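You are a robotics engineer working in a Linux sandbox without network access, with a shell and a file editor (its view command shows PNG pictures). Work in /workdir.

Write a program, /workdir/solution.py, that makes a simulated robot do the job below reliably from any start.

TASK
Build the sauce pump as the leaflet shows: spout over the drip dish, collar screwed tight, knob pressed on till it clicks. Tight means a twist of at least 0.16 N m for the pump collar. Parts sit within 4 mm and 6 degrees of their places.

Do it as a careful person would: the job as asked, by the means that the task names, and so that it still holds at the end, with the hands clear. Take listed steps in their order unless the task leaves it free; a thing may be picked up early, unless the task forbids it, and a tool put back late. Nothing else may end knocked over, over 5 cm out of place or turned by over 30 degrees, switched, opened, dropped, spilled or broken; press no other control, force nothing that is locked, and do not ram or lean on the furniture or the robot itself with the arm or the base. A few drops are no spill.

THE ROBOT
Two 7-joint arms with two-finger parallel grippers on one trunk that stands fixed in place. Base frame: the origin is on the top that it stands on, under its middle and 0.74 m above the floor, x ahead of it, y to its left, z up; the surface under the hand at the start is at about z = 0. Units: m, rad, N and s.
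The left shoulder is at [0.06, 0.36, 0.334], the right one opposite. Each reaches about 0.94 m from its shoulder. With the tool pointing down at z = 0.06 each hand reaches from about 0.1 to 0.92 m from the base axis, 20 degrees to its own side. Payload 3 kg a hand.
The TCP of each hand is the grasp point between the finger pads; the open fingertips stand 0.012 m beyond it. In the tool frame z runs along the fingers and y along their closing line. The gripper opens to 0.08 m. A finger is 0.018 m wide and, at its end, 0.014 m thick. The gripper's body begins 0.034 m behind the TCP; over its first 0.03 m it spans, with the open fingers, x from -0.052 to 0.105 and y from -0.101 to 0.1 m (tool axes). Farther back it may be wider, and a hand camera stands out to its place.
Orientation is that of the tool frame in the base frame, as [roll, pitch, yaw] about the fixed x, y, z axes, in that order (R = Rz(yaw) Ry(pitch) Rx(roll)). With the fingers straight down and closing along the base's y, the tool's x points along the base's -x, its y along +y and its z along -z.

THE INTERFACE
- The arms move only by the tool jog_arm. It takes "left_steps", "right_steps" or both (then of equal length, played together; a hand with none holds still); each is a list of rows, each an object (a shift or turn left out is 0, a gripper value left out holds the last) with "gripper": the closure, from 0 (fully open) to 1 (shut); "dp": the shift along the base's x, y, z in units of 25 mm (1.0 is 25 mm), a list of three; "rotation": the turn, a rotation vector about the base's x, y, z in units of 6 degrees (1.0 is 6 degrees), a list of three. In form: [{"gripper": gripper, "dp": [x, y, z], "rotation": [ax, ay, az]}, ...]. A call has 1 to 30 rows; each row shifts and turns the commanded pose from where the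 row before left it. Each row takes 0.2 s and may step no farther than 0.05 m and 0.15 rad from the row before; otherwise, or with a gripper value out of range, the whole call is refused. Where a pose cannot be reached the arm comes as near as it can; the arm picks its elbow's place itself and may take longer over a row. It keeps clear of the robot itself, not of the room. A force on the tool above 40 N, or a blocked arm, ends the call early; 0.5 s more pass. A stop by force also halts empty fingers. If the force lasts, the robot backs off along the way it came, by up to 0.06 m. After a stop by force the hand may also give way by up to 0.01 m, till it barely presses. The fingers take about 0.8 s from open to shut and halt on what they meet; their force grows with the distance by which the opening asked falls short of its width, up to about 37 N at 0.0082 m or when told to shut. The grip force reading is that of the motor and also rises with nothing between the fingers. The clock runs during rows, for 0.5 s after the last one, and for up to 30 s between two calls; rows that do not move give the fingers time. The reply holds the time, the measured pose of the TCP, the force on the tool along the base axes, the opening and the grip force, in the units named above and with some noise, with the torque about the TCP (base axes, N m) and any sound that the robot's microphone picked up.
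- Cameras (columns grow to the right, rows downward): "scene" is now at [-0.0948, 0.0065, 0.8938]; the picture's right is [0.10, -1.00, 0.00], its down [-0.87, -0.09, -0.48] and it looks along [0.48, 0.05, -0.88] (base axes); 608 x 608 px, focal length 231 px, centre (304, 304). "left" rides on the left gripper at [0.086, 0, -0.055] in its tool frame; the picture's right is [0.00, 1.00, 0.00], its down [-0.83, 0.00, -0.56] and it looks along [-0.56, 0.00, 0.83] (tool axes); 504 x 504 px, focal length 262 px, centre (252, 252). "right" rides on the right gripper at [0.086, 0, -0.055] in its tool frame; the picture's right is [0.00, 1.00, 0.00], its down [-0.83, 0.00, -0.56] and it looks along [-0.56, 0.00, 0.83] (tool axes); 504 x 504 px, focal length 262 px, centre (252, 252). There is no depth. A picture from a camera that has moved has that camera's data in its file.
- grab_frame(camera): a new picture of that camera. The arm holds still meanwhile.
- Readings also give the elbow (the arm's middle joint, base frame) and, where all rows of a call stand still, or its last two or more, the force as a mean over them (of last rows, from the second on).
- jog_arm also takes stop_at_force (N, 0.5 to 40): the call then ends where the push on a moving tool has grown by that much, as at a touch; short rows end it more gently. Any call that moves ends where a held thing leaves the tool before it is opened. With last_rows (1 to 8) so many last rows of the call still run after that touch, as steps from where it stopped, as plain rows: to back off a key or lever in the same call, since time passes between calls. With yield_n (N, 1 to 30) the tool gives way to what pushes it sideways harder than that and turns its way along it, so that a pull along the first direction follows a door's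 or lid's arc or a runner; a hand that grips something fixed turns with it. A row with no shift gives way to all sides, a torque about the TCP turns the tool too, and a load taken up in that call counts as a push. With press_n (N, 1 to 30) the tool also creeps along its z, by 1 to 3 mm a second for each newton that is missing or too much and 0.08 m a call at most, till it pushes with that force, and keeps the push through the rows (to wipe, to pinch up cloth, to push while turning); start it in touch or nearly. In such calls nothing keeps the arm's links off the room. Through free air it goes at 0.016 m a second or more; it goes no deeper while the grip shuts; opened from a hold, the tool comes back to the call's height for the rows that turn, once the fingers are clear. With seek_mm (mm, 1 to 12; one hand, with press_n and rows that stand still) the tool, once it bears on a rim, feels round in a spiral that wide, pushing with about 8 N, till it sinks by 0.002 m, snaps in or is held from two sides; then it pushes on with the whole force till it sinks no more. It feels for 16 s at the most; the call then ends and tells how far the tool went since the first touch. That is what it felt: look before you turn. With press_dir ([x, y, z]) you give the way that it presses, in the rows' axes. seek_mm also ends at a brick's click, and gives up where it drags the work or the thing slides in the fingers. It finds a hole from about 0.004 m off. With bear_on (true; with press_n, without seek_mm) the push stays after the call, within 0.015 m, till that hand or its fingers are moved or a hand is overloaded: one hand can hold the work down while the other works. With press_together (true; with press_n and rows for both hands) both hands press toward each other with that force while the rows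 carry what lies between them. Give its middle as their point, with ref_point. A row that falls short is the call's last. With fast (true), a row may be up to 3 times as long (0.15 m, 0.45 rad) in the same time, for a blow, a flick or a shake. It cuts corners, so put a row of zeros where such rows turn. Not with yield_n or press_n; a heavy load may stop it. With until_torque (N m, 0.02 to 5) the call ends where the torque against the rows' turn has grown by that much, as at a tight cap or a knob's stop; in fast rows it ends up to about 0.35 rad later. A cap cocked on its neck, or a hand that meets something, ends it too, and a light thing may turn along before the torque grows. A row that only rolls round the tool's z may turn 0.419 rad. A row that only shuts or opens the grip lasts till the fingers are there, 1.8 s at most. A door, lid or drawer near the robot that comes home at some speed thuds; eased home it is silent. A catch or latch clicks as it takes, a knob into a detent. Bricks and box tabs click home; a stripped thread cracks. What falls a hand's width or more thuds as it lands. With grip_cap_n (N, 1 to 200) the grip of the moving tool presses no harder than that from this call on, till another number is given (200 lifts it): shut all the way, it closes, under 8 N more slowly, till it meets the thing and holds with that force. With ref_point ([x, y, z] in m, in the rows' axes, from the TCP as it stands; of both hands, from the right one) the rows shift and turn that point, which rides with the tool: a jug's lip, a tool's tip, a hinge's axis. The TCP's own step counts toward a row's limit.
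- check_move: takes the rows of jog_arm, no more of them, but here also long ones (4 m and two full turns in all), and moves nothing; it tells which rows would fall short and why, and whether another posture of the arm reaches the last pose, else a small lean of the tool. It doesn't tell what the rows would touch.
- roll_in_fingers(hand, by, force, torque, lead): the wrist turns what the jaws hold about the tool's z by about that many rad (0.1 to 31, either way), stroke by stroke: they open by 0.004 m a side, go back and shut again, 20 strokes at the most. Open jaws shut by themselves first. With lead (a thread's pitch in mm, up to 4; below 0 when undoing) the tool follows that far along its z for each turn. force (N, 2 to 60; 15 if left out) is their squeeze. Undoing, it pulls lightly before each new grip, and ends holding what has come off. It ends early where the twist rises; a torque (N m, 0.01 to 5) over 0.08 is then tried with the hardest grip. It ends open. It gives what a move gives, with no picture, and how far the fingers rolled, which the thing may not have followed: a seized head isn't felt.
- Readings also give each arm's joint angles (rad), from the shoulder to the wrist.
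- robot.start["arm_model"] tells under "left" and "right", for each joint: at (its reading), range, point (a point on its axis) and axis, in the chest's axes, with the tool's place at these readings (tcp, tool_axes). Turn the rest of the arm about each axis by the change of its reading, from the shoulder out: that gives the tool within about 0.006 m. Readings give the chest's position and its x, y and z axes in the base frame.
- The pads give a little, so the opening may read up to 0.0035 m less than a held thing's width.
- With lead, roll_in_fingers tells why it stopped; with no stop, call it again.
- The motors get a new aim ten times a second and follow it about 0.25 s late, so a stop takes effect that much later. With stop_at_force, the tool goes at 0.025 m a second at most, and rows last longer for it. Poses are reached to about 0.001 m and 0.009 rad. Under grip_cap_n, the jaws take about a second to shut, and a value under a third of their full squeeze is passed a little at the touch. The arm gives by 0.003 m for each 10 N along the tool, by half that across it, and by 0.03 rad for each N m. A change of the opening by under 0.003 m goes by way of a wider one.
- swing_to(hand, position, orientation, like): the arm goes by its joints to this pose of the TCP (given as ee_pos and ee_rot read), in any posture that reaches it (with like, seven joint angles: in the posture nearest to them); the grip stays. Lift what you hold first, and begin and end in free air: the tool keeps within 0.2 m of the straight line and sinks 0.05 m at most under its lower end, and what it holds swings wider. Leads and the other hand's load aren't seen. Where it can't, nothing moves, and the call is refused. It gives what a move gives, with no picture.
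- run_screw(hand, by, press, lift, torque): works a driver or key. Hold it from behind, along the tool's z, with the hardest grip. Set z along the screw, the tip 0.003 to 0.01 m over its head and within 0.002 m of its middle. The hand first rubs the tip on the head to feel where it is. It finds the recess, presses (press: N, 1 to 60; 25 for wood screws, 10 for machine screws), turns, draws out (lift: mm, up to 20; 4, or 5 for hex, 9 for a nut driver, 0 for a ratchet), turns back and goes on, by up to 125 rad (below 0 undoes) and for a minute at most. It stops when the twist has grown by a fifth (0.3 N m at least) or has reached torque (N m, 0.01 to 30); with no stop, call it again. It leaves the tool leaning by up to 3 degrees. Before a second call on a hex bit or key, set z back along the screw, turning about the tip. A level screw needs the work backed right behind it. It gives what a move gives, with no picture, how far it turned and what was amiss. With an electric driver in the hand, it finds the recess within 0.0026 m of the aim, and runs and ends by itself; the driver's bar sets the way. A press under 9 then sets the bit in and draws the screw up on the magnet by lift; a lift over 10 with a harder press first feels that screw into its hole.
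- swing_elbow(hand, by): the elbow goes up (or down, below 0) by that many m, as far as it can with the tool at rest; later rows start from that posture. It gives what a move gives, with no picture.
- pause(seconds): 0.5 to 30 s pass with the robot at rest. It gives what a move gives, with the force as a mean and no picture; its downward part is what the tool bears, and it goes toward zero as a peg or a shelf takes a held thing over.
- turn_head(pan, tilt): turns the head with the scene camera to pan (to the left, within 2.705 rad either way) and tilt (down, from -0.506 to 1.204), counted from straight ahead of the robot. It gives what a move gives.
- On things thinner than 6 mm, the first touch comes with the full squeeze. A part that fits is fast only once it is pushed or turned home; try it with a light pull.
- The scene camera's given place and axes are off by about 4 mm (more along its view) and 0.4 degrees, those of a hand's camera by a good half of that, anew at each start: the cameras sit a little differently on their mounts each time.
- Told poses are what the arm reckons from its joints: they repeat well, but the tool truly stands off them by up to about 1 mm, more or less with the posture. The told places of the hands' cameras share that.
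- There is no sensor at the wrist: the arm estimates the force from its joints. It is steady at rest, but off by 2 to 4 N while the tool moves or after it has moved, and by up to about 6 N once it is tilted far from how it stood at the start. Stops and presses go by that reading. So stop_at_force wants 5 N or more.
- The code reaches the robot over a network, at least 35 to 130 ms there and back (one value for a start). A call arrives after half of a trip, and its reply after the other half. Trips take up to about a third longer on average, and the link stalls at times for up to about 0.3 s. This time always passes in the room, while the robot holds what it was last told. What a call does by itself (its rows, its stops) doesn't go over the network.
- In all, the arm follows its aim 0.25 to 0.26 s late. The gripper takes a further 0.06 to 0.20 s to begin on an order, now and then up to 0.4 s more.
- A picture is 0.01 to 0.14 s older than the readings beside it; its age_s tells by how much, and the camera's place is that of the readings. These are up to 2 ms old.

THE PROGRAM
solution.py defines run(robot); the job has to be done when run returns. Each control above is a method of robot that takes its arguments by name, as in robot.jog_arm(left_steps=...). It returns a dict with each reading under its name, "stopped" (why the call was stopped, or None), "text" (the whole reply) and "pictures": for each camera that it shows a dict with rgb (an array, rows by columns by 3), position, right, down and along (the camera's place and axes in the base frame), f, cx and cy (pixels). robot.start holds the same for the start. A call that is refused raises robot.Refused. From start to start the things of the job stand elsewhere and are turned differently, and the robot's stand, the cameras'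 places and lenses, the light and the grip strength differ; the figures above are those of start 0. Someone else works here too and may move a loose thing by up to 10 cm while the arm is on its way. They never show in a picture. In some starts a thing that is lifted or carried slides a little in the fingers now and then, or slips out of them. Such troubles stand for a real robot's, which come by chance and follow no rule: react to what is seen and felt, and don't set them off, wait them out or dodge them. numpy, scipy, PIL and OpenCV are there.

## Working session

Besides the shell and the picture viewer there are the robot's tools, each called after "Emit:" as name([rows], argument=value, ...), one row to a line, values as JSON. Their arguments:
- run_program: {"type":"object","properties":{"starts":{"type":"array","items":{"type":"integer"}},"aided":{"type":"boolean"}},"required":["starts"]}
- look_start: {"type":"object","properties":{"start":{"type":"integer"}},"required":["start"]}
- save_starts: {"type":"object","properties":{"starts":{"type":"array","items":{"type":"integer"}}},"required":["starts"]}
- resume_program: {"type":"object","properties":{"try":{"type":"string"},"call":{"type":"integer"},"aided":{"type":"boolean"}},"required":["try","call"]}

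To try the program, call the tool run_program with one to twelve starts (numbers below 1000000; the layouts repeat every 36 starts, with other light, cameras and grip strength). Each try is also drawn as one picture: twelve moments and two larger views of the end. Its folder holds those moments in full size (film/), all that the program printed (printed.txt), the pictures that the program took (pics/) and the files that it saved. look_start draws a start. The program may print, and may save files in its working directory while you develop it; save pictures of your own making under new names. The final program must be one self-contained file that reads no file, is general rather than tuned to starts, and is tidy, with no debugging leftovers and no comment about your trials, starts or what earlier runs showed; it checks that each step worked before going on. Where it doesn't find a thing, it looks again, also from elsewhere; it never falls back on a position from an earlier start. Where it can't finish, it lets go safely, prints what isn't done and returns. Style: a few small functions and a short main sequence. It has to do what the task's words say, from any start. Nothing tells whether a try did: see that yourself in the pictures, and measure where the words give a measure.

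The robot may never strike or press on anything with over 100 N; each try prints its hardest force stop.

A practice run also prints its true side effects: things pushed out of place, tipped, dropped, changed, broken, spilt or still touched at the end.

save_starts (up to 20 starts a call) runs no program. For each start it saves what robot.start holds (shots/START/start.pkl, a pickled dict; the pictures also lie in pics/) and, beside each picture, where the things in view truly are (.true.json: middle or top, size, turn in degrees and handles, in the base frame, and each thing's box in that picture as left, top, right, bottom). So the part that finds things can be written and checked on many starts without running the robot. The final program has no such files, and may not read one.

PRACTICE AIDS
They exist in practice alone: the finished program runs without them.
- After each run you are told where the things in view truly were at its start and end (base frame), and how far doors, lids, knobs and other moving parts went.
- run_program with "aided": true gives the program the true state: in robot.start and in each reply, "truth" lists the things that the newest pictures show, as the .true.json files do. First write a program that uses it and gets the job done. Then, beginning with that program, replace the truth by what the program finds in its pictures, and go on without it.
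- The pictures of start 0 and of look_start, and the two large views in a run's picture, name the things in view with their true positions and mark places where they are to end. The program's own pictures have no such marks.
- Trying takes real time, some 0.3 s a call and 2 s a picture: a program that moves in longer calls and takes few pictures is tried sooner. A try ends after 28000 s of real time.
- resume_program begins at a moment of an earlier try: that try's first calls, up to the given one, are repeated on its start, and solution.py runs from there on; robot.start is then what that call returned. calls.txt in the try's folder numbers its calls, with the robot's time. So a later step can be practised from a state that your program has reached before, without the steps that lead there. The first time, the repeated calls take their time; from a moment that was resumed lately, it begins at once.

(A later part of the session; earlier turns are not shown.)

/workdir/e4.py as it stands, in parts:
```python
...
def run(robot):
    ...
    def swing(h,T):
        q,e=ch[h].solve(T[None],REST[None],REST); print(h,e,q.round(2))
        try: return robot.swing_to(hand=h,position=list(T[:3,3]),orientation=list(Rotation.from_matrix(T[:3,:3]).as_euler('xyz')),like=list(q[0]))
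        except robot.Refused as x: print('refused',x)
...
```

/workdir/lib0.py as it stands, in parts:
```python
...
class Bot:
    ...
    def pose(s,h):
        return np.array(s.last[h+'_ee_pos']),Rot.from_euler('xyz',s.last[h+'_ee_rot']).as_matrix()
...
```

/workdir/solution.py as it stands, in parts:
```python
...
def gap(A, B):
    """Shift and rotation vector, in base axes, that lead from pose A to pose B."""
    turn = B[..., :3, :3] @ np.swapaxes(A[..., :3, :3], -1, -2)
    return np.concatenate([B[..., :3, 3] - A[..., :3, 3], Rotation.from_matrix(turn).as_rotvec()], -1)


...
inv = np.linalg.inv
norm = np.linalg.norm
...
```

View /workdir/v/a.png

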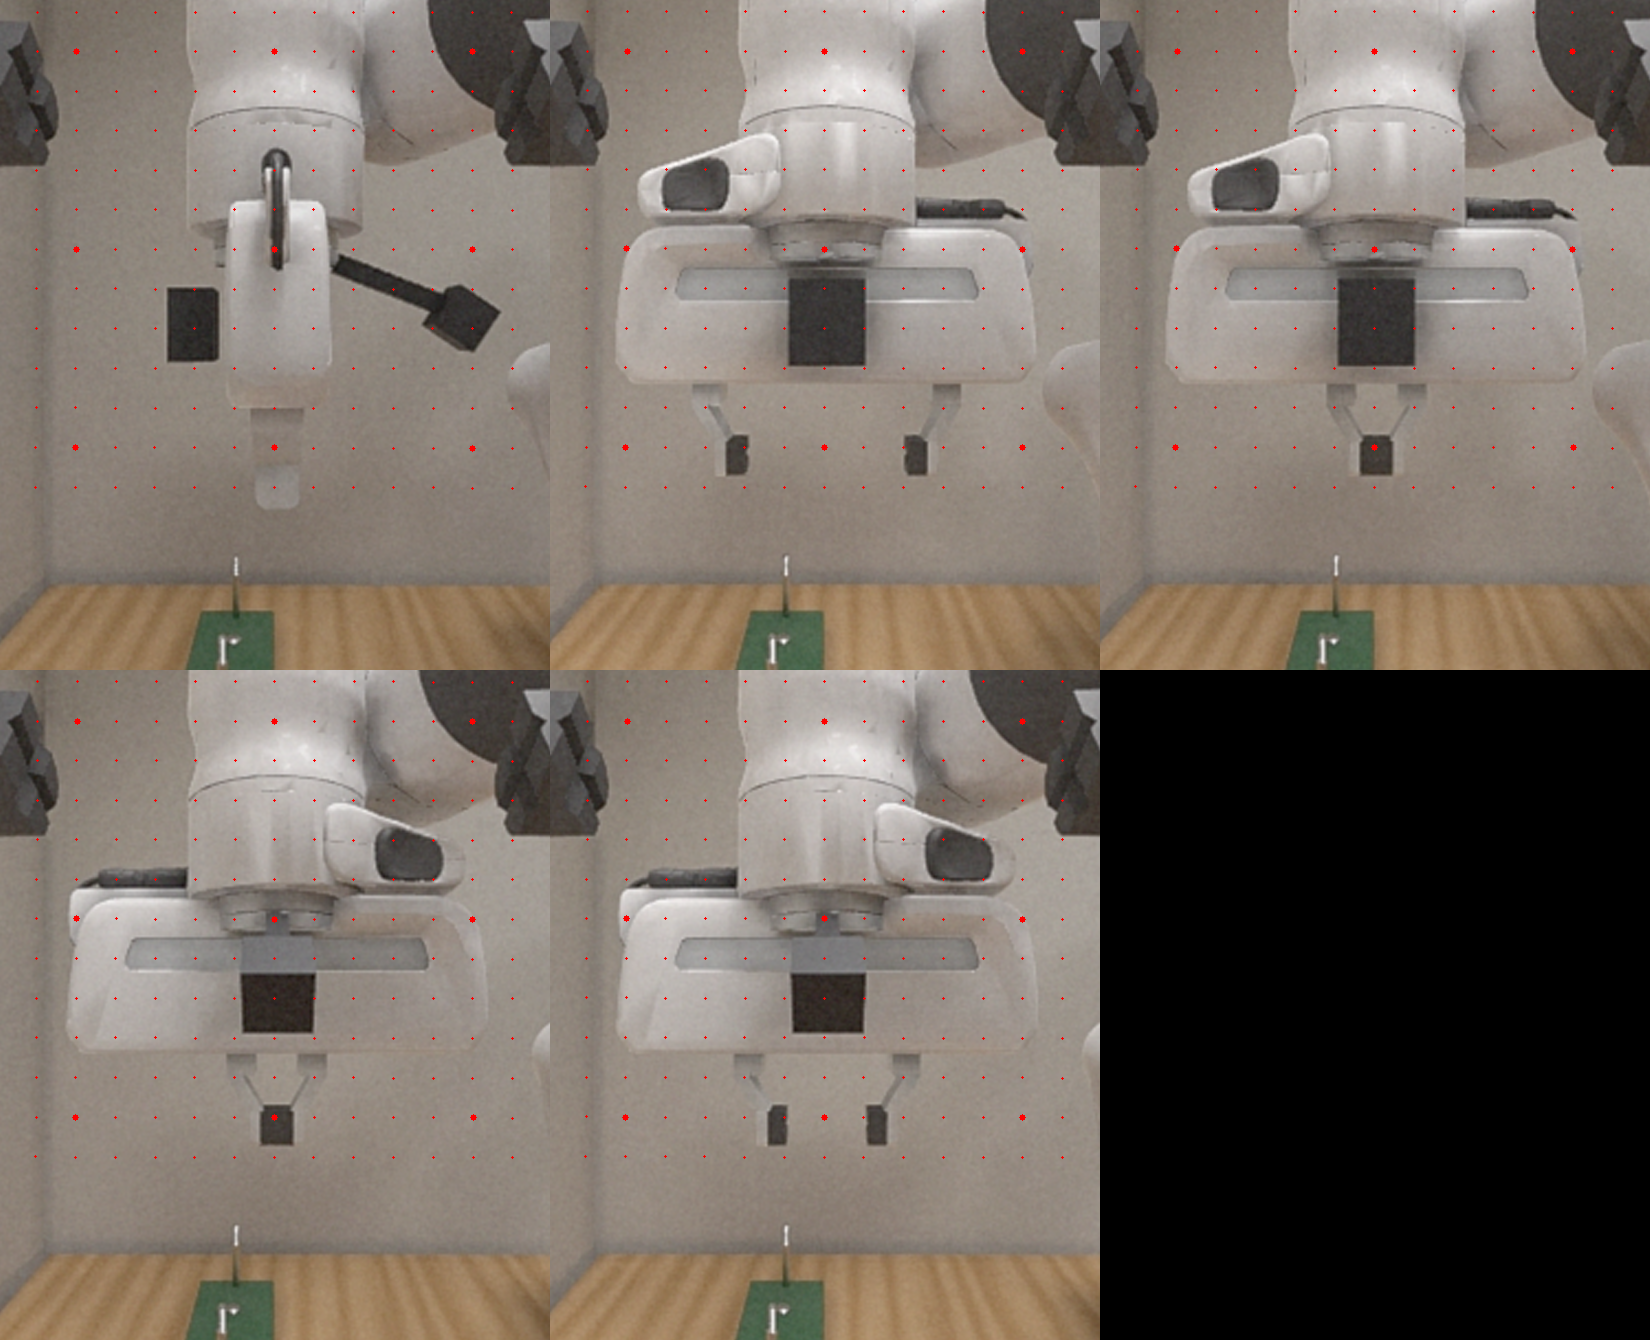

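```bash
cd /workdir
cat > src/geo.py <<'E'
from functools import lru_cache
from itertools import accumulate

import cv2
import numpy as np
from numpy.linalg import inv, norm
from scipy.sparse.csgraph import dijkstra
from scipy.spatial import ConvexHull, cKDTree
from scipy.spatial.transform import Rotation

X, Y, Z = np.eye(3)
RANDOM = np.random.default_rng(0)


class Trouble(Exception):
    """A step did not go as it should."""


# ---------------------------------------------------------------- poses

def unit(v):
    return v / (norm(v, axis=-1, keepdims=True) + 1e-12)


def shift(at):
    """4x4 pose, or a stack of them, that only shifts."""
    T = np.tile(np.eye(4), np.shape(at)[:-1] + (1, 1))
    T[..., :3, 3] = at
    return T


def turn(vector):
    """4x4 pose, or a stack of them, that only turns by a rotation vector."""
    T = shift(0 * np.asarray(vector))
    T[..., :3, :3] = Rotation.from_rotvec(np.reshape(vector, (-1, 3))).as_matrix().reshape(T.shape[:-2] + (3, 3))
    return T


def spin(axis, degrees):
    return turn(np.radians(degrees)[..., None] * axis)


def frame(at, axes):
    """Pose from an origin and three nearly square axes."""
    return shift(at) @ turn(Rotation.from_matrix(np.transpose(axes)).as_rotvec())


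def carry(T, points):
    """Rows of points moved by one pose, or by each of a stack of poses."""
    return points @ np.swapaxes(T[..., :3, :3], -1, -2) + T[..., None, :3, 3]


def spot(T, point):
    """One point moved by a pose, or by each of a stack of poses."""
    return T[..., :3, :3] @ point + T[..., :3, 3]


def gap(A, B):
    """Shift and rotation vector, in base axes, that lead from pose A to pose B."""
    R = B[..., :3, :3] @ np.swapaxes(A[..., :3, :3], -1, -2)
    vector = Rotation.from_matrix(R.reshape(-1, 3, 3)).as_rotvec().reshape(R.shape[:-1])
    return np.concatenate([B[..., :3, 3] - A[..., :3, 3], vector], -1)


def nudged(T, step, about=0 * X):
    """Pose T after a shift and a turn in base axes, the turn about one of its own points."""
    hub = spot(T, about)
    return shift(hub + step[..., :3]) @ turn(step[..., 3:]) @ shift(-hub) @ T


DOWN = spin(Y, 180)
E
cat > src/shape.py <<'E'


# ---------------------------------------------------------------- shapes

def ring(r, z, x=0, y=0, n=28):
    a = np.arange(n) * 2 * np.pi / n
    return np.stack([x + r * np.cos(a), y + r * np.sin(a), np.full(n, z)], 1)


def rect(a, b, z, x=0, y=0):
    return np.array([[x + a, y + b, z], [x - a, y + b, z], [x - a, y - b, z], [x + a, y - b, z]], float)


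def drum(r, z0, z1, x=0, y=0):
    return np.vstack([ring(r, z0, x, y), ring(r, z1, x, y)])


def block(a, b, z0, z1, x=0, y=0):
    return np.vstack([rect(a, b, z0, x, y), rect(a, b, z1, x, y)])


def pipe(r, *joints):
    """Straight round pieces from joint to joint, each joint given as x and z."""
    joints = np.insert(np.array(joints, float), 1, 0, axis=1)
    return [carry(shift(a) @ turn(Y * np.arctan2(way[0], way[2])), drum(r, 0, norm(way))[::2])
            for a, way in zip(joints, np.diff(joints, axis=0))]


def helix(r, z0, z1, turns):
    a = np.linspace(0, 2 * np.pi * turns, 14 * turns)
    return np.stack([r * np.cos(a), r * np.sin(a), np.linspace(z0, z1, len(a))], 1)


def edge_samples(a, b, face, other, sharp, pitch):
    """Rows of point, direction, both face normals, sharpness and length along one edge."""
    length = norm(b - a)
    n = int(length / pitch) + 1
    return [[*(a + (b - a) * (i + .5) / n), *((b - a) / length), *face, *other, sharp, length / n] for i in range(n)]


def hull_edges(hull, pitch):
    rows = []
    for f, k in np.argwhere(hull.neighbors > np.arange(len(hull.neighbors))[:, None]):
        face, other = hull.equations[[f, hull.neighbors[f, k]], :3]
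        if face @ other < .9999:
            rows += edge_samples(*hull.points[np.delete(hull.simplices[f], k)], face, other, face @ other < .75, pitch)
    return rows


def hull_planes(hull):
    return np.unique(hull.equations.round(6), axis=0)


class Shape:
    """A thing's form in mm. The eye meets its convex solids, pipes, loops and wires; the arm meets its bulk."""

    def __init__(self, solids=(), pipes=(), loops=(), wires=(), bulk=None, pitch=6):
        solids, pipes = ([ConvexHull(piece / 1000) for piece in group] for group in (solids, pipes))
        bulk = [ConvexHull(piece / 1000) for piece in bulk] if bulk else solids + pipes
        pitch /= 1000
        self.opaque, self.planes = [hull_planes(h) for h in solids], [hull_planes(h) for h in bulk]
        self.corners = np.vstack([h.points for h in bulk])
        self.half = np.ptp(self.corners, axis=0) / 2
        self.middle = self.corners.min(0) + self.half
        self.radius = norm(self.corners - self.middle, axis=1).max()
        skin = np.vstack([self.corners] + [np.array(hull_edges(h, pitch))[:, :3] for h in bulk])
        self.skin = skin[np.unique(skin // pitch, axis=0, return_index=True)[1]]
        rows = [row for h in solids for row in hull_edges(h, pitch)]
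        rows += [row for h in pipes for row in hull_edges(h, pitch) if not row[12]]
        for points, face in loops:
            for a, b in zip(points / 1000, np.roll(points, 1, 0) / 1000):
                rows += edge_samples(a, b, face, face, True, pitch)
        for points in wires:
            for a, b in zip(points[1:] / 1000, points[:-1] / 1000):
                rows += edge_samples(a, b, 0 * X, 0 * X, True, pitch)
        self.edges = np.array(rows)

    def distance(self, points, enough=.03):
        """Lower bound of each point's distance from the bulk; negative inside."""
        out = (np.abs(points - self.middle) - self.half).max(-1)
        near = points[out < enough]
        out[out < enough] = np.min([(near @ p[:, :3].T + p[:, 3]).max(-1) for p in self.planes], 0)
        return out

    def room(self, poses, other, T):
        """Distance from this shape, at each of the poses, to another shape at pose T."""
        poses = inv(T) @ poses
        out = other.distance(spot(poses, self.middle), self.radius + .03) - self.radius
        near = poses[out < .03]
        out[out < .03] = np.minimum(other.distance(carry(near, self.skin)).min(-1),
                                    self.distance(carry(inv(near), other.skin)).min(-1))
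        return out

    def lowest(self, T):
        return (T[..., 2, :3] @ self.corners.T).min(-1) + T[..., 2, 3]

    def hides(self, points, eye):
        """Which points have a solid between them and the eye."""
        hidden = np.zeros(len(points), bool)
        for p in self.opaque:
            near, far = points @ p[:, :3].T + p[:, 3] + .0004, p[:, :3] @ eye + p[:, 3] + .0004
            cut = near / (near - far + 1e-12)
            enter = np.where(near > 0, np.where(far < 0, cut, 2), 0).max(1)
            leave = np.where((near <= 0) & (far > 0), cut, 1).min(1)
            hidden |= enter < leave
        return hidden

    def outline(self, eye):
        """Visible edge points seen from the eye, with each edge's direction and length."""
        e = self.edges
        ray = unit(eye - e[:, :3])
        front, back = (ray * e[:, 6:9]).sum(1) >= 0, (ray * e[:, 9:12]).sum(1) >= 0
        keep = np.flatnonzero(np.where(e[:, 12] > 0, front | back, front != back))
        keep = keep[~self.hides(e[keep, :3], eye)]
        e, ray = e[keep], ray[keep]
        along = np.where(e[:, 12:13] > 0, e[:, 3:6], unit(np.cross(ray, e[:, 6:9] + e[:, 9:12])))
        return e[:, :3], along, e[:, 13] * norm(np.cross(e[:, 3:6], ray), axis=1)


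@lru_cache(None)
def gripper(opening):
    """The hand in its tool frame, with the fingers that many mm apart."""
    w = opening / 2
    fingers = [piece * [1, side, 1] for side in (1, -1) for piece in (
        block(9, 7, -7, 12, 0, w + 7), np.vstack([rect(9.5, 5, -4, 0, w + 9), block(10.5, 8, -35, -22, 0, w + 19)]))]
    camera = np.vstack([block(5, 8, -97, -87, 30), block(19, 16, -82, -47, 95)])
    return Shape(fingers + [block(21, 103, -112, -34), block(12, 17, -81, -43, -40), camera,
                            block(57, 92, -158, -112, -12), drum(46, -200, -112)[::2]], pitch=8)


TRUNK = Shape([drum(50, 0, 60), block(85, 28, 50, 112, -5), np.vstack([ring(20, 110), ring(50, 900, -40)])[::2]]
              + [piece for y in (360, -360) for piece in (
                  drum(60, 0, 280, 60, y), np.vstack([ring(72, 0, 60, y), rect(85, 97, 0, -10, y), ring(60, 140, 60, y),
                                                      rect(70, 55, 140, -10, y)]))], pitch=25)
E
cat > src/arm.py <<'E'


# ---------------------------------------------------------------- arms

REST = np.array([0, -.3, 0, 2.2, 0, 1.2, 0])
SWEEP = np.array([.6, .6, .5, .5, .3, .35, .2])
BOUNDS = np.array([[-.35, -.66, 0], [.66, .72, 1.2]])


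class Arm:
    """One arm: its kinematics, its rough form as balls, and its present state."""

    def __init__(self, hand, start):
        model, chest = start["arm_model"][hand], np.array(start["chest position"])
        self.hand, self.zero, self.load = hand, np.array(model["at"]), None
        self.low, self.high = np.array(model["range"]).T
        self.axes, self.points = unit(np.array(model["axis"])), np.array(model["point"]) + chest
        self.tool = frame(model["tcp"] + chest, model["tool_axes"])
        self.twists = np.zeros((7, 4, 4))
        self.twists[:, :3, :3] = np.cross(np.eye(3), self.axes[:, None])
        self.twists[:, :3, 3] = np.cross(self.points, self.axes)
        (shoulder, _, upper, elbow, wrist, _, flange), axes = self.points, self.axes
        fore = axes[4] * ((elbow - wrist) @ axes[4])
        balls = [(0, shoulder + s * axes[1], .075) for s in (-.06, .06)]
        balls += [(2, shoulder + s * (upper - shoulder), .07) for s in (.35, .6, .85)]
        balls += [(3, elbow + s * axes[3], .068) for s in (-.05, .05)]
        balls += [(4, wrist + s * fore, .062) for s in (.8, .6, .4)]
        balls += [(4, wrist + a * fore + s * axes[5], r) for a, r in ((.22, .055), (0, .062)) for s in (-.065, .065)]
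        balls += [(5, flange - s * self.tool[:3, 2], .055) for s in (.09, .14)]
        self.ball_links, self.ball_points, self.radii = map(np.array, zip(*balls))
        self.note(start)

    def note(self, reply):
        read = lambda key: np.array(reply[f"{self.hand}_{key}"])
        self.q, self.opening = read("joint angles"), float(read("grip_width"))
        self.force, self.torque = read("ft_force"), read("ft_torque")
        self.T = shift(read("ee_pos")) @ turn(Rotation.from_euler("xyz", read("ee_rot")).as_rotvec())

    def shape(self):
        return gripper(2 * round(500 * self.opening))

    def links(self, q):
        a = (q - self.zero)[..., None, None]
        steps = np.eye(4) + np.sin(a) * self.twists + (1 - np.cos(a)) * (self.twists @ self.twists)
        return np.stack(list(accumulate(np.moveaxis(steps, -3, 0), np.matmul)), -3)

    def form(self, q):
        """Tool poses and ball centres in these postures."""
        links = self.links(q)
        own = links[..., self.ball_links, :3, :]
        return links[..., -1, :, :] @ self.tool, (own[..., :3] * self.ball_points[:, None]).sum(-1) + own[..., 3]

    def strain(self, q):
        """How awkward postures are, joint by joint."""
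        limits = np.exp((self.low - q) / .2) + np.exp((q - self.high) / .2)
        return 2 * limits + np.array([.1, .05, .1, 0, .1, .03, .02]) * (q - REST) ** 2

    def solve(self, goals, q, easing=0, rounds=8):
        """Postures that reach the goals, found from postures q, and which of them do reach."""
        for i in range(easing + rounds):
            links = self.links(q)
            tool = links[:, -1] @ self.tool
            axes = (links[..., :3, :3] * self.axes[:, None]).sum(-1)
            points = (links[..., :3, :3] * self.points[:, None]).sum(-1) + links[..., :3, 3]
            J = np.concatenate([np.cross(axes, tool[:, None, :3, 3] - points), .3 * axes], -1)
            miss = gap(tool, goals) * [1, 1, 1, .3, .3, .3]
            ease = np.clip((self.strain(q - .01) - self.strain(q + .01)) * 8, -.3, .3) * (i < easing)
            left = miss - (J * ease[..., None]).sum(1)
            step = ease + (J @ np.linalg.solve(J.transpose(0, 2, 1) @ J + 2e-4 * np.eye(6), left[..., None]))[..., 0]
            q = np.clip(q + step / np.maximum(1, 2 * np.abs(step).max(1, keepdims=True)), self.low + .05, self.high - .05)
        return q, norm(miss, axis=1) < 5e-4


def tool_room(hand, load, tools, obstacles):
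    """Free room round a hand, and the load in it, at each tool pose."""
    room = np.full(tools.shape[:-2], np.inf)
    for shape, poses in [(hand, tools)] + ([(load[0], tools @ load[1])] if load else []):
        room = np.min([room, shape.lowest(poses)] + [shape.room(poses, *thing) for thing in obstacles], 0)
    return room


def arm_room(arm, q, hand, load, other, obstacles):
    """Free room round the arm, and between its hand and the robot, in each posture."""
    tools, centres = arm.form(q)
    other_tool, other_centres = other.form(other.q)
    rooms = [np.minimum(centres - BOUNDS[0], BOUNDS[1] - centres).min(-1) - arm.radii]
    rooms += [shape.distance(carry(inv(T), centres), .12) - arm.radii
              for shape, T in [*obstacles, (other.shape(), other_tool)]]
    rooms += [TRUNK.distance(centres[..., 5:, :], .12) - arm.radii[5:] - .005]
    rooms += [(norm(centres[..., None, :] - other_centres, axis=-1) - other.radii).min(-1) - arm.radii - .015]
    rooms += [(norm(centres[..., -6:, None, :] - centres[..., None, :3, :], axis=-1) - arm.radii[:3]).min(-1) - .06]
    near = np.concatenate([centres[..., :7, :], np.broadcast_to(other_centres, centres.shape)], -2)
    for shape, poses in [(hand, tools)] + ([(load[0], tools @ load[1])] if load else []):
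        corners = carry(poses, shape.corners)[..., :2]
        rooms += [np.minimum(corners - BOUNDS[0, :2], BOUNDS[1, :2] - corners).min(-1)]
        rooms += [shape.distance(carry(inv(poses), near), .12) - np.r_[arm.radii[:7], other.radii + .015]]
        rooms += [shape.room(poses, other.shape(), other_tool)[..., None] - .02]
    return np.concatenate(rooms, -1).min(-1)
E
python3 - <<'E'
for f in ('geo','shape','arm'): exec(open(f'/workdir/src/{f}.py').read())
import pickle,time
s=pickle.load(open('/workdir/shots/7/start.pkl','rb'))
L,R=Arm('left',s),Arm('right',s)
print(gap(L.form(L.q)[0],L.T), len(gripper(80).skin), len(TRUNK.skin))
q=REST+RANDOM.normal(0,.6,(500,7)); q=np.clip(q,L.low,L.high)
t=time.time(); T,c=L.form(q); print(time.time()-t)
t=time.time(); q2,ok=L.solve(T,np.tile(REST,(500,1)),20); print(time.time()-t,ok.mean(),L.strain(q).sum(1).mean(),L.strain(q2).sum(1).mean())
t=time.time(); r=arm_room(L,q,gripper(80),None,R,[]); print(time.time()-t,(r>0).mean())
t=time.time(); r=tool_room(gripper(80),None,T,[(TRUNK,np.eye(4))]); print(time.time()-t,(r>0).mean())
print(arm_room(L,L.q[None],gripper(80),None,R,[]))
E
```

```text
[ 3.58587911e-05 -3.30411293e-04  1.29293667e-04  1.08578059e-04
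 -9.92283909e-05  4.24152490e-04] 778 910
0.001984119415283203
0.05515241622924805 0.906 0.5534798145967564 0.48028379098103036
0.016143083572387695 0.532
0.06904935836791992 0.878
[0.08260469]
```

```bash
cd /workdir && cat > src/things.py <<'E'


# ---------------------------------------------------------------- the things of the job

def both(piece, axis):
    return [piece, piece * (1 - 2 * axis)]


SHAPES = {
    "leaflet": Shape([np.array([[x, y, z] for y in (-210, 210) for x, z in ((-94, 0), (-91, 0), (41, 265), (44, 265))])],
                     bulk=[np.vstack([rect(97, 211, 0), rect(30, 211, 267, 67)])], pitch=20),
    "jar board": Shape([block(99.8, 104.7, 0, 6.5), drum(24, 8, 46.5, 0, -50)], loops=[(ring(17.7, 46.5, 0, -50), Z)],
                       bulk=[block(100, 105, 0, 8), drum(24, 8, 48, 0, -50)], pitch=10),
    "parts board": Shape([block(99.8, 104.7, 0, 6.5), drum(7.4, 8, 28, -50)],
                         bulk=[block(100, 105, 0, 8), drum(7.4, 8, 28, -50)[::2]], pitch=10),
    "press": Shape([block(49.2, 119, 0, 17.5), *both(drum(5, 17.5, 102, 0, 100)[::2], Y)],
                   bulk=[block(50, 120, 0, 24), *both(drum(7, 20, 102, 0, 100)[::2], Y)], pitch=10),
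    "stand": Shape([block(98.3, 68.4, 0, 13, 29), block(63.2, 32.3, 13, 98.1)],
                   loops=[(rect(61.5, 30.5, 98.1), Z), (ring(28, 17, 97.5), Z)],
                   bulk=[block(100, 70, 0, 18, 29), block(64, 33, 13, 100)], pitch=8),
    "jar": Shape([np.vstack([rect(56.9, 26.4, 0), rect(59.8, 28.9, 114.8)])], loops=[(rect(57, 26, 114.8), Z)],
                 bulk=[*both(np.vstack([rect(57, 1.5, 0, 0, 25), rect(60, 1.5, 115, 0, 27.5)]), Y),
                       *both(np.vstack([rect(1.5, 26.5, 0, 55.5), rect(1.5, 29, 115, 58.5)]), X)], pitch=7),
    "body": Shape([drum(17, 0, 140), block(60, 29, 106, 109)],
                  pipe(4.8, (52, 109), (52, 122), (58, 128), (92, 128), (98, 122), (98, 110)), [(ring(14.5, 140), Z)]),
    "ball": Shape([np.vstack([ring(8 * np.cos(a), 8 + 8 * np.sin(a), n=16) for a in np.linspace(-1.4, 1.4, 9)])]),
    "spring": Shape(wires=[helix(12, .7, 74.5, 11), helix(12, .7, .7, 1), helix(12, 74.5, 74.5, 1)],
                    bulk=[drum(13, 0, 75)], pitch=7),
    "plunger": Shape([drum(14.2, 0, 14.5), drum(5.6, 14.5, 91), drum(3.5, 91, 103.5)], pitch=4),
    "collar": Shape([drum(23.1, 0, 17.5)], loops=[(ring(6.9, 17.5), Z), (ring(18, 0), -Z)]),
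    "knob": Shape([drum(11, 0, 13), np.vstack([ring(11, 13), drum(19, 15.4, 24.2), ring(10, 28.4), ring(3, 29)])],
                  loops=[(ring(5, 0), -Z)]),
}
E
cat > src/bench.py <<'E'


# ---------------------------------------------------------------- moving

PARK = np.array([0, -.6, 0, 1.9, 0, 1.6, 0])
SEEDS = REST + np.array([[0, 0, 0, 0, 0, 0, -1.8], [0, 0, 0, 0, 0, 0, .8], [-1.2, -.5, 1.2, .4, 0, 0, -1],
                         [1.2, -.5, -1.2, .4, 0, 0, -1], [-.6, .6, .3, .3, 1.6, 0, 0], [.6, .6, -.3, .3, -1.6, 0, 0]])


class Bench:
    """The robot, and what it knows of the things on the table."""

    def __init__(self, robot):
        self.robot, self.things = robot, {}
        self.arms = [Arm(hand, robot.start) for hand in ("left", "right")]

    def call(self, control, **arguments):
        reply = getattr(self.robot, control)(**arguments)
        for arm in self.arms:
            arm.note(reply)
        return reply

    def other(self, arm):
        return self.arms[arm is self.arms[0]]

    def obstacles(self, *but):
        return [(SHAPES[name], T) for name, T in self.things.items() if name not in but]

    def room(self, arm, q):
        """Free room round the arm as it is now, in each of these postures."""
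        hand, obstacles, other = arm.shape(), self.obstacles(), self.other(arm)
        return np.minimum(tool_room(hand, arm.load, arm.form(q)[0], obstacles),
                          arm_room(arm, q, hand, arm.load, other, other.q, obstacles))

    def postures(self, arm, paths, hand, load=None):
        """For each path of tool poses: the easiest free postures along it, and their cost."""
        seeds = np.tile(SEEDS, (len(paths), 1))
        paths = np.repeat(paths, len(SEEDS), 0)
        way = paths[:, 0, :2, 3] - .2 * paths[:, 0, :2, 2] - arm.points[0, :2]
        seeds[:, 0] += np.arctan2(way[:, 1], way[:, 0]) * arm.axes[0, 2]
        q, ok = arm.solve(paths[:, 0], seeds, easing=22)
        track, cost = np.repeat(q[:, None], paths.shape[1], 1), np.full(len(q), np.inf)
        for i in range(1, paths.shape[1]):
            track[ok, i], reached = arm.solve(paths[ok, i], track[ok, i - 1])
            ok[ok] = reached & (np.abs(track[ok, i] - track[ok, i - 1]).max(1) < .7)
        room = arm_room(arm, track[ok], hand, load, self.other(arm), PARK, self.obstacles()).min(1)
        cost[ok] = np.where(room > .003, arm.strain(track[ok]).sum(2).max(1) + .01 / (room + .002), np.inf)
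        best = cost.reshape(-1, len(SEEDS)).argmin(1) + np.arange(0, len(q), len(SEEDS))
        return track[best], cost[best]

    def open_way(self, arm, a, b):
        """Is the way between two postures free, and one that swing_to takes as it is?"""
        length = norm((b - a) * SWEEP)
        s = np.linspace(0, 1, 3 + int(length / .012))
        q = a + s[:, None] * (b - a)
        for part in (np.r_[0:len(s) - 1:5, -1], slice(None)):
            room = self.room(arm, q[part])
            need = np.minimum(room[0] + .05 * length * s[part], room[-1] + .05 * length * (1 - s[part]))
            if (room < np.minimum(.022, need) - .002).any():
                return False
        return True

    def route(self, arm, goal):
        """Postures that lead round everything from the present one to the goal."""
        ends = np.array([arm.q, goal])
        if self.open_way(arm, *ends):
            return ends
        raised = shift(Z * np.array([[[.05]], [[.12]], [[.22]], [[.35]]])) @ arm.form(ends)[0]
        raised, _ = arm.solve(raised.reshape(-1, 4, 4), np.tile(ends, (4, 1)), rounds=12)
        for spread in (.2, .5, .9):
            blends = RANDOM.dirichlet([.6] * 5, 90) @ np.vstack([raised[-4:], PARK]) + RANDOM.normal(0, spread, (90, 7))
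            nodes = np.vstack([raised, PARK, np.clip(blends, arm.low + .1, arm.high - .1)])
            nodes = np.vstack([ends, nodes[self.room(arm, nodes) > .012]])
            cost, free = .4 + norm((nodes[:, None] - nodes) * SWEEP, axis=2), set()
            for _ in range(120):
                far, before = dijkstra(cost, indices=1, return_predecessors=True)
                if np.isinf(far[0]):
                    break
                way = [0]
                while way[-1] != 1:
                    way.append(before[way[-1]])
                for a, b in set(zip(way, way[1:])) - free:
                    if not self.open_way(arm, nodes[a], nodes[b]):
                        cost[a, b] = cost[b, a] = 0
                        break
                    free.add((a, b))
                else:
                    return nodes[way]
        raise Trouble(f"no free way for the {arm.hand} arm")

    def swing(self, arm, a, b, T=None):
        """Go from posture a to posture b, in halves where the tool would stray from the straight line."""
        path = arm.form(np.linspace(a, b, 9))[0]
        at = path[:, :3, 3]
        if norm(at - np.linspace(at[0], at[-1], 9), axis=1).max() > .13 or at[:, 2].min() < at[[0, -1], 2].min() - .03:
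            self.swing(arm, a, (a + b) / 2)
            return self.swing(arm, (a + b) / 2, b, T)
        T = path[-1] if T is None else T
        try:
            reply = self.call("swing_to", hand=arm.hand, position=T[:3, 3].tolist(), like=b.tolist(),
                              orientation=Rotation.from_matrix(T[:3, :3]).as_euler("xyz").tolist())
        except self.robot.Refused as refusal:
            raise Trouble(f"the {arm.hand} arm's move was refused: {refusal}")
        if reply["stopped"]:
            raise Trouble(f"the {arm.hand} arm was stopped: {reply['stopped']}")

    def travel(self, arm, goal):
        if np.abs(goal - arm.q).max() > .01:
            way = self.route(arm, goal)
            for a, b in zip(way, way[1:]):
                self.swing(arm, a, b)

    def jog(self, arm, rows, **options):
        return self.call("jog_arm", **{arm.hand + "_steps": rows}, **options)

    def glide(self, arm, T, pace=.02, **options):
        """Move the tool straight to pose T; tells whether something stopped it."""
        step = gap(arm.T, T)
        n = min(30, 1 + int(max(norm(step[:3]) / pace, norm(step[3:]) / .1)))
        row = {"dp": (step[:3] / n / .025).tolist(), "rotation": (np.degrees(step[3:]) / n / 6).tolist()}
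        return self.jog(arm, [row] * n, **options)["stopped"]

    def grip(self, arm, opening, force=200):
        self.jog(arm, [{"gripper": float(np.clip(1 - opening / .08, 0, 1))}], grip_cap_n=force)
E
python3 - <<'E'
import re
s=open('/workdir/src/arm.py').read()
s=s.replace("def arm_room(arm, q, hand, load, other, obstacles):","def arm_room(arm, q, hand, load, other, other_q, obstacles):").replace("other.form(other.q)","other.form(other_q)")
s=s.replace("shape.room(poses, other.shape(), other_tool)[..., None] - .02]","shape.room(poses, other.shape(), other_tool)[..., None] - .02]\n        rooms += [shape.room(poses, TRUNK, np.eye(4))[..., None]]")
open('/workdir/src/arm.py','w').write(s)
E
cat > src/plan.py <<'E'


# ---------------------------------------------------------------- choosing a grasp

ROUND = np.arange(0, 360, 15)
GRIPS = {  # grip point and width in mm, turns of the closing line about the part's axis, cost
    "jar": [((0, 0, 104), 58, (0, 180), 0)] + [((x, 0, 105), 3, (90, 270), 2) for x in (-58, 58)],
    "body": [((0, 0, 130), 35, ROUND, 0)],
    "ball": [((0, 0, 8), 16, ROUND, 0)],
    "spring": [((0, 0, 65), 26, ROUND, 0)],
    "plunger": [((0, 0, 82), 11, ROUND, 0), ((0, 0, 72), 11, ROUND, .3)],
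    "collar": [((0, 0, 11), 46, ROUND, 0)],
    "knob": [((0, 0, 20), 38, ROUND, 0)],
}


def backed(tools, distances, way=None):
    """Each tool pose drawn back by the distances, along its own axis or along a way in base axes."""
    steps = np.array(distances)[:, None]
    return tools[:, None] @ shift(-Z * steps) if way is None else shift(way * steps) @ tools[:, None]


def grasps(bench, name, tilts):
    """Tool poses that grip the part and leave the open hand free: pose, opening in mm, width, cost."""
    P, found = bench.things[name], []
    for point, width, turns, cost in GRIPS[name]:
        level = np.degrees(np.arctan2(P[2, 1], P[2, 0])) if len(turns) > 2 else 0
        phi, theta = (a.ravel() for a in np.meshgrid(np.add(turns, level), tilts))
        tools = P @ shift(np.divide(point, 1000)) @ spin(Z, phi) @ spin(Y, theta) @ DOWN @ shift(-.0025 * Z)
        costs = cost + (theta / 45) ** 2 * .5 + (theta < 0) * .1 + 1 + tools[:, 2, 2] + 2 * np.abs(tools[:, 2, 1])
        left = tools[:, 2, 2] < -.3
        for extra, rise in ((e, r) for e in (18, 10) for r in (0, .002, .004, .006, .008, .01)):
            tried, hand = shift(Z * rise) @ tools, gripper(min(80, width + extra))
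            free = left.copy()
            for distances, need in (([0], .0015), ([.008, .02, .035, .05, .07], .003)):
                room = tool_room(hand, None, backed(tried[free], distances), bench.obstacles())
                free[free] = room.min(1) > need
            found += [(T, width + extra, width, c + 40 * rise + 4 / extra) for T, c in zip(tried[free], costs[free])]
            left &= ~free
    return sorted(found, key=lambda grasp: grasp[-1])
E
cat > dev2.py <<'E'
import pickle,json,glob,time,sys,os
for f in os.environ.get('SRC','geo shape things arm bench plan').split(): exec(compile(open(f'/workdir/src/{f}.py').read(),f+'.py','exec'))
np.set_printoptions(precision=4,suppress=True,linewidth=160)
class Fake:
    class Refused(Exception): pass
    def __init__(s,i): s.start=pickle.load(open(f'/workdir/shots/{i}/start.pkl','rb'))
E
cat > t6.py <<'E'
exec(open('dev2.py').read())
b=Bench(Fake(7)); b.things=dict(pickle.load(open('cal.pkl','rb'))[7][1])
print({k:(v[:3,3].round(4).tolist(),round(float(np.degrees(np.arctan2(v[1,0],v[0,0]))),1)) for k,v in b.things.items()})
for a in b.arms: print(a.form(PARK)[0][:3,3],a.form(PARK)[1][5], b.room(a,PARK[None]))
for n in GRIPS:
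    t=time.time(); G=grasps(b,n,[-45,-30,-15,0,15,30,45]); t1=time.time()-t
    T=np.array([g[0] for g in G]); c=np.array([g[-1] for g in G])
    for a in b.arms:
        t=time.time(); q,cost=b.postures(a,backed(T,[0,.035,.07]),gripper(60)); k=(cost+c).argmin()
        print(n,a.hand,len(G),np.isfinite(cost).sum(),round(t1,2),round(time.time()-t,2),(cost+c)[k].round(2),T[k][:3,2].round(2),q[k,0].round(2))
E
python3 t6.py
```

```text
{'stand': ([0.3423, 0.0868, 0.0], -178.0), 'jar': ([0.4088, 0.3866, 0.008], -1.7), 'body': ([0.3319, 0.2406, 0.008], 179.9), 'ball': ([0.3991, -0.0322, 0.0], -36.0), 'spring': ([0.411, -0.1265, 0.008], -93.2), 'plunger': ([0.1816, -0.2728, 0.0], -124.0), 'collar': ([0.1373, -0.2056, 0.0], 76.0), 'knob': ([0.3702, -0.2043, 0.008], 31.0), 'jar board': ([0.3319, 0.2905, 0.0], -0.1), 'parts board': ([0.3518, -0.1948, 0.0], -4.5), 'leaflet': ([0.5928, 0.1154, 0.0], -2.9), 'press': ([0.4334, -0.4904, 0.0], 0.0)}
[0.4325 0.36   0.6436] [-0.0504  0.31    0.6414] [0.0985]
[ 0.4325 -0.36    0.6437] [-0.0504 -0.41    0.6414] [0.0985]
jar left 40 27 0.23 0.08 0.88 [-0.26  0.01 -0.97] [ 0.01 -0.   -0.08  2.71 -0.04  0.7  -0.06]
jar right 40 14 0.23 0.05 1.26 [ 0.26 -0.01 -0.97] [ 1.17  1.27  0.04  0.62 -0.31  1.18 -1.82]
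body left 164 80 0.41 0.18 1.09 [-0.43  0.25 -0.87] [ 0.39 -0.07  0.05  2.68 -0.05  1.05 -0.05]
body right 164 120 0.41 0.24 0.55 [ 0.  0. -1.] [ 0.91  0.58  0.26  1.78 -0.2   0.81 -0.3 ]
ball left 21 20 0.98 0.04 0.77 [ 0. -0. -1.] [ 0.72  0.55  0.11  2.28 -0.19  0.32  0.36]
ball right 21 21 0.98 0.04 0.82 [ 0.  0. -1.] [ 0.58  0.48  0.14  2.44 -0.27  0.24  0.03]
spring left 152 134 0.41 0.2 0.53 [-0. -0. -1.] [ 0.74  0.56  0.2   2.02 -0.2   0.58 -0.55]
spring right 152 143 0.41 0.22 0.63 [-0.23 -0.12 -0.97] [ 0.34  0.27  0.22  2.47 -0.05  0.67  0.15]
plunger left 336 60 0.5 2.53 1.24 [-0.45 -0.22 -0.87] [ 0.55  0.85  0.79  1.91 -0.07  0.55 -1.49]
plunger right 336 18 0.5 0.29 2.69 [-0.53 -0.46 -0.71] [ 0.33 -0.02  0.33  2.96 -0.04  0.99 -0.02]
collar left 77 18 0.64 0.83 1.25 [-0.13 -0.23 -0.97] [ 0.95  0.68  0.39  2.21 -0.39  0.12 -0.46]
collar right 77 5 0.64 0.17 2.3 [-0.49 -0.51 -0.71] [ 0.57  0.33  0.35  2.84 -0.02  0.77  0.16]
knob left 84 67 0.64 0.11 0.58 [ 0. -0. -1.] [ 0.97  0.75  0.1   1.81 -0.12  0.59  0.12]
knob right 84 68 0.64 0.11 0.84 [-0.18 -0.19 -0.97] [ 0.2   0.28  0.23  2.68 -0.36  0.46 -0.02]
```

```bash
cd /workdir && cat > e5a.py <<'E'

import pickle,time
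np.set_printoptions(precision=4,suppress=True,linewidth=200)
W7={'stand': ([0.3423, 0.0868, 0.0], -178.0), 'jar': ([0.4088, 0.3866, 0.008], -1.7), 'body': ([0.3319, 0.2406, 0.008], 179.9), 'ball': ([0.3991, -0.0322, 0.0], -36.0), 'spring': ([0.411, -0.1265, 0.008], -93.2), 'plunger': ([0.1816, -0.2728, 0.0], -124.0), 'collar': ([0.1373, -0.2056, 0.0], 76.0), 'knob': ([0.3702, -0.2043, 0.008], 31.0), 'jar board': ([0.3319, 0.2905, 0.0], -0.1), 'parts board': ([0.3518, -0.1948, 0.0], -4.5), 'leaflet': ([0.5928, 0.1154, 0.0], -2.9), 'press': ([0.4334, -0.4904, 0.0], 0.0)}
LOG=[]
def shot(b,arm,tag,names=()):
    r=b.robot.grab_frame(camera=arm.hand); LOG.append((tag,arm.hand,r['pictures'][arm.hand],r.get('truth'),arm.T.copy(),arm.opening))
    pickle.dump(LOG,open('log.pkl','wb'))
    tr={t['name'].split()[-1]:t for t in r.get('truth',[])}
    for n in names:
        if n in tr: print('   ',tag,n,tr[n]['centre'],tr[n]['yaw'],tr[n]['tilt'],tr[n]['foot_top_z'])
    return tr
def say(tag,arm,extra=''): print(tag,arm.hand,arm.T[:3,3],'F',arm.force,'M',arm.torque,'w',arm.opening,extra)
def choose(b,name,hover,seat,turns):
    S=b.things['stand']; P=b.things[name]; G=grasps(b,name,[-45,-30,-15,0,15,30,45]); T=np.array([g[0] for g in G]); c=np.array([g[-1] for g in G])
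    opts=[]
    for a in b.arms:
        q,cost=b.postures(a,backed(T,[0,.035,.07]),gripper(60)); opts+=[(cost[k]+c[k],a,k,q[k]) for k in np.flatnonzero(np.isfinite(cost))]
    best=None; del b.things[name]
    for cost,a,k,q in sorted(opts,key=lambda o:o[0])[:30]:
        load=(SHAPES[name],inv(T[k])@P)
        tools=S@shift(Z*seat)@spin(Z,np.array(turns))@inv(load[1])
        path=backed(tools,[hover-seat,(hover-seat)/2,0],Z)
        ok=tool_room(gripper(min(80,G[k][2]+8)),None,path,b.obstacles()).min(1)>.001
        if not ok.any(): continue
        q2,c2=b.postures(a,path[ok],gripper(60)); j=c2.argmin(); tot=cost+c2[j]
        if best is None or tot<best[0]: best=(tot,a,G[k],q,path[ok][j],q2[j],load)
    b.things[name]=P
    return best
def pick(b,name,hover,seat,turns,lift=.06,force=200):
    tot,a,g,q,path,q2,load=choose(b,name,hover,seat,turns); print(name,a.hand,round(tot,2),g[0][:3,2],g[1])
    b.travel(b.other(a),PARK); b.grip(a,g[1]/1000); b.travel(a,q[-1]); shot(b,a,name+' pre',[name])
    st=b.glide(a,g[0],stop_at_force=12); say('at grasp',a,st)
    b.grip(a,0,force); say('shut',a); shot(b,a,name+' shut',[name])
    del b.things[name]; a.load=load
    b.glide(a,shift(Z*lift)@a.T); say('lifted',a)
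    b.travel(a,q2[0]); say('hover',a,gap(a.T,path[0])); shot(b,a,name+' hover',[name]); print('    want',spot(a.T@load[1],SHAPES[name].middle))
    return a,g,path
def lower(b,a,T,f=8):
    st=b.glide(a,T,stop_at_force=f); say('down',a,st); print('    part z',(a.T@a.load[1])[2,3])
def free(b,a,name,width,z=None):
    P=a.T@a.load[1]; b.grip(a,min(.08,width/1000+.01)); a.load=None; say('open',a,a.hand)
    b.glide(a,a.T@shift(-.07*Z)); tr=shot(b,a,name+' done',[name,'stand','body','jar'] if name=='body' else [name])
    if name in tr: P[2,3]=tr[name]['foot_top_z'][0]
    b.things[name]=P if z is None else b.things['stand']@shift(Z*z)
def begin(robot,done={}):
    if 'arm_model' not in robot.start: robot.start.update(pickle.loads(MODEL))
    b=Bench(robot); b.things={n:shift(p)@spin(Z,y) for n,(p,y) in W7.items()}
    for n,z in done.items(): b.things[n]=b.things['stand']@shift(Z*z)
    return b
E
cat > e5.py <<'E'
def run(robot):
    b=begin(robot)
    for a in b.arms: b.travel(a,PARK)
    a,g,path=pick(b,'jar',.12,.014,[0,180],.04); lower(b,a,shift(-.01*Z)@path[-1]); free(b,a,'jar',g[2])
    a,g,path=pick(b,'body',.15,.022,[0],.07); lower(b,a,shift(-.01*Z)@path[-1]); free(b,a,'body',g[2])
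    neck=b.things['body'][2,3]+.14
    a,g,path=pick(b,'ball',neck+.03,neck+.004,ROUND); lower(b,a,path[-1]); free(b,a,'ball',g[2],.03)
    a,g,path=pick(b,'spring',neck+.02,neck-.05,ROUND,force=10); lower(b,a,path[-1]); free(b,a,'spring',g[2],.04)
    a,g,path=pick(b,'plunger',neck+.02,neck-.06,ROUND); lower(b,a,path[-1],6); free(b,a,'plunger',g[2])
E
python3 - <<'E'
import pickle
s=pickle.load(open('/workdir/shots/7/start.pkl','rb'))
open('/workdir/model7.py','w').write('MODEL='+repr(pickle.dumps({'arm_model':s['arm_model']}))+'\n')
E
cat src/{geo,shape,things,arm,bench,plan}.py model7.py e5a.py e5.py > solution.py
```

```text
(no output)
```

Emit:
run_program(starts=[7], aided=true)

```text
start 7: the program ran to its end; ended at 131 s after 78 calls; force stops 0; side effects: none; picture: runs/012_start7/film.png
truly, at the start (base frame, m): pump stand middle [0.313, 0.085, 0.05], turned -88.0 degrees; sauce jar middle [0.409, 0.386, 0.066], turned 88.0 degrees; pump body middle [0.311, 0.24, 0.078], turned -90.0 degrees; valve ball middle [0.399, -0.032, 0.008], turned -126.0 degrees; pump spring middle [0.411, -0.126, 0.046], turned 99.0 degrees; pump plunger middle [0.181, -0.273, 0.052], turned 146.0 degrees; pump collar middle [0.137, -0.205, 0.009], turned -14.0 degrees; pump knob middle [0.37, -0.204, 0.023], turned -59.0 degrees; pump leaflet middle [0.592, 0.115, 0.133], turned -93.0 degrees; pump jar board middle [0.332, 0.29, 0.024], turned -90.0 degrees; pump parts board middle [0.351, -0.195, 0.014], turned -95.0 degrees; press base middle [0.432, -0.49, 0.051], turned -90.0 degrees
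truly, at the end (base frame, m): pump stand middle [0.313, 0.085, 0.05], turned -88.0 degrees; sauce jar middle [0.343, 0.086, 0.073], turned 92.0 degrees; pump body middle [0.322, 0.085, 0.097], turned -88.0 degrees; pump plunger middle [0.343, 0.087, 0.162], turned 107.0 degrees; pump collar middle [0.137, -0.205, 0.009], turned -14.0 degrees; pump knob middle [0.37, -0.204, 0.023], turned -59.0 degrees; pump leaflet middle [0.592, 0.115, 0.133], turned -93.0 degrees; pump jar board middle [0.332, 0.29, 0.024], turned -90.0 degrees; pump parts board middle [0.351, -0.195, 0.014], turned -95.0 degrees
3 -0.0008  0.0001  0.0008 -0.0011  0.0017]
    ball hover ball [0.342, 0.087, 0.205] -28.0 1 [0.197, 0.213]
    want [0.3426 0.0876 0.2049]
down right [0.3426 0.0868 0.1878] F [-0.1  0.1  0.9] M [-0.09  0.27 -0.02] w 0.0144 None
    part z 0.17138597683525586
open right [0.3426 0.0868 0.1876] F [0.  0.1 0.7] M [-0.12  0.24  0.01] w 0.0262 right
    ball done ball [0.343, 0.086, 0.038] -84.0 105 [0.027, 0.049]
spring right 0.88 [-0.231  -0.1167 -0.9659] 44
    spring pre spring [0.411, -0.126, 0.046] 99.0 0 [0.008, 0.083]
at grasp right [ 0.4119 -0.1267  0.0758] F [ 0.6 -0.5  1. ] M [-0.08  0.25  0.05] w 0.0445 None
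shut right [ 0.4119 -0.1267  0.0758] F [ 0.5 -0.2  1. ] M [-0.1   0.25  0.06] w 0.0247 
    spring shut spring [0.411, -0.127, 0.046] 100.0 0 [0.008, 0.083]
lifted right [ 0.4113 -0.1268  0.1361] F [ 0.3  0.8 -1.3] M [-0.17  0.17  0.07] w 0.0247 
hover right [0.3426 0.0872 0.2546] F [0.6 0.2 0.7] M [-0.02  0.24  0.15] w 0.0247 [ 0.0001  0.0001 -0.0002 -0.0009 -0.0013  0.0021]
    spring hover spring [0.343, 0.087, 0.224] 120.0 0 [0.187, 0.262]
    want [0.3421 0.0868 0.2247]
down right [0.3431 0.0874 0.1843] F [0.8 0.6 1.1] M [-0.15  0.17  0.17] w 0.0247 None
    part z 0.11688476972727901
open right [0.3431 0.0874 0.1845] F [-0.1  0.3  1.2] M [-0.06  0.04  0.2 ] w 0.0357 right
    spring done spring [0.343, 0.087, 0.073] 120.0 0 [0.035, 0.11]
plunger left 1.7 [-0.4494 -0.2192 -0.866 ] 29
    plunger pre plunger [0.181, -0.273, 0.052] 146.0 0 [0.0, 0.104]
at grasp left [ 0.1825 -0.2725  0.0842] F [-0.2 -0.2 -0.2] M [ 0.17  0.1  -0.03] w 0.0285 None
shut left [ 0.1825 -0.2725  0.0841] F [-0.5 -0.1 -0.6] M [ 0.17  0.1  -0.01] w 0.0118 
    plunger shut plunger [0.181, -0.273, 0.052] 146.0 0 [0.0, 0.104]
lifted left [ 0.1829 -0.272   0.1444] F [-1.3 -0.6 -3.1] M [ 0.03 -0.04  0.05] w 0.0118 
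hover left [0.3436 0.0862 0.2714] F [-0.7 -0.3 -2.5] M [ 0.07 -0.07  0.04] w 0.0118 [-0.0001  0.0003 -0.0002  0.0006 -0.0036  0.0013]
    plunger hover plunger [0.342, 0.087, 0.239] 107.0 0 [0.187, 0.291]
    want [0.3423 0.0865 0.239 ]
down left [0.3438 0.0862 0.194 ] F [-0.7 -1.6 -0.6] M [ 0.25  0.09 -0.08] w 0.0118 stopped in row 5 (left hand): the force on the tool changed by as much as was asked; the commanded pose now lies on the row's line, as far along as the tool got
    part z 0.10983312640740606
open left [0.3437 0.0866 0.194 ] F [-1.2 -0.6 -1.7] M [ 0.16  0.1  -0.07] w 0.0205 left
    plunger done plunger [0.343, 0.087, 0.162] 107.0 0 [0.11, 0.214]
```

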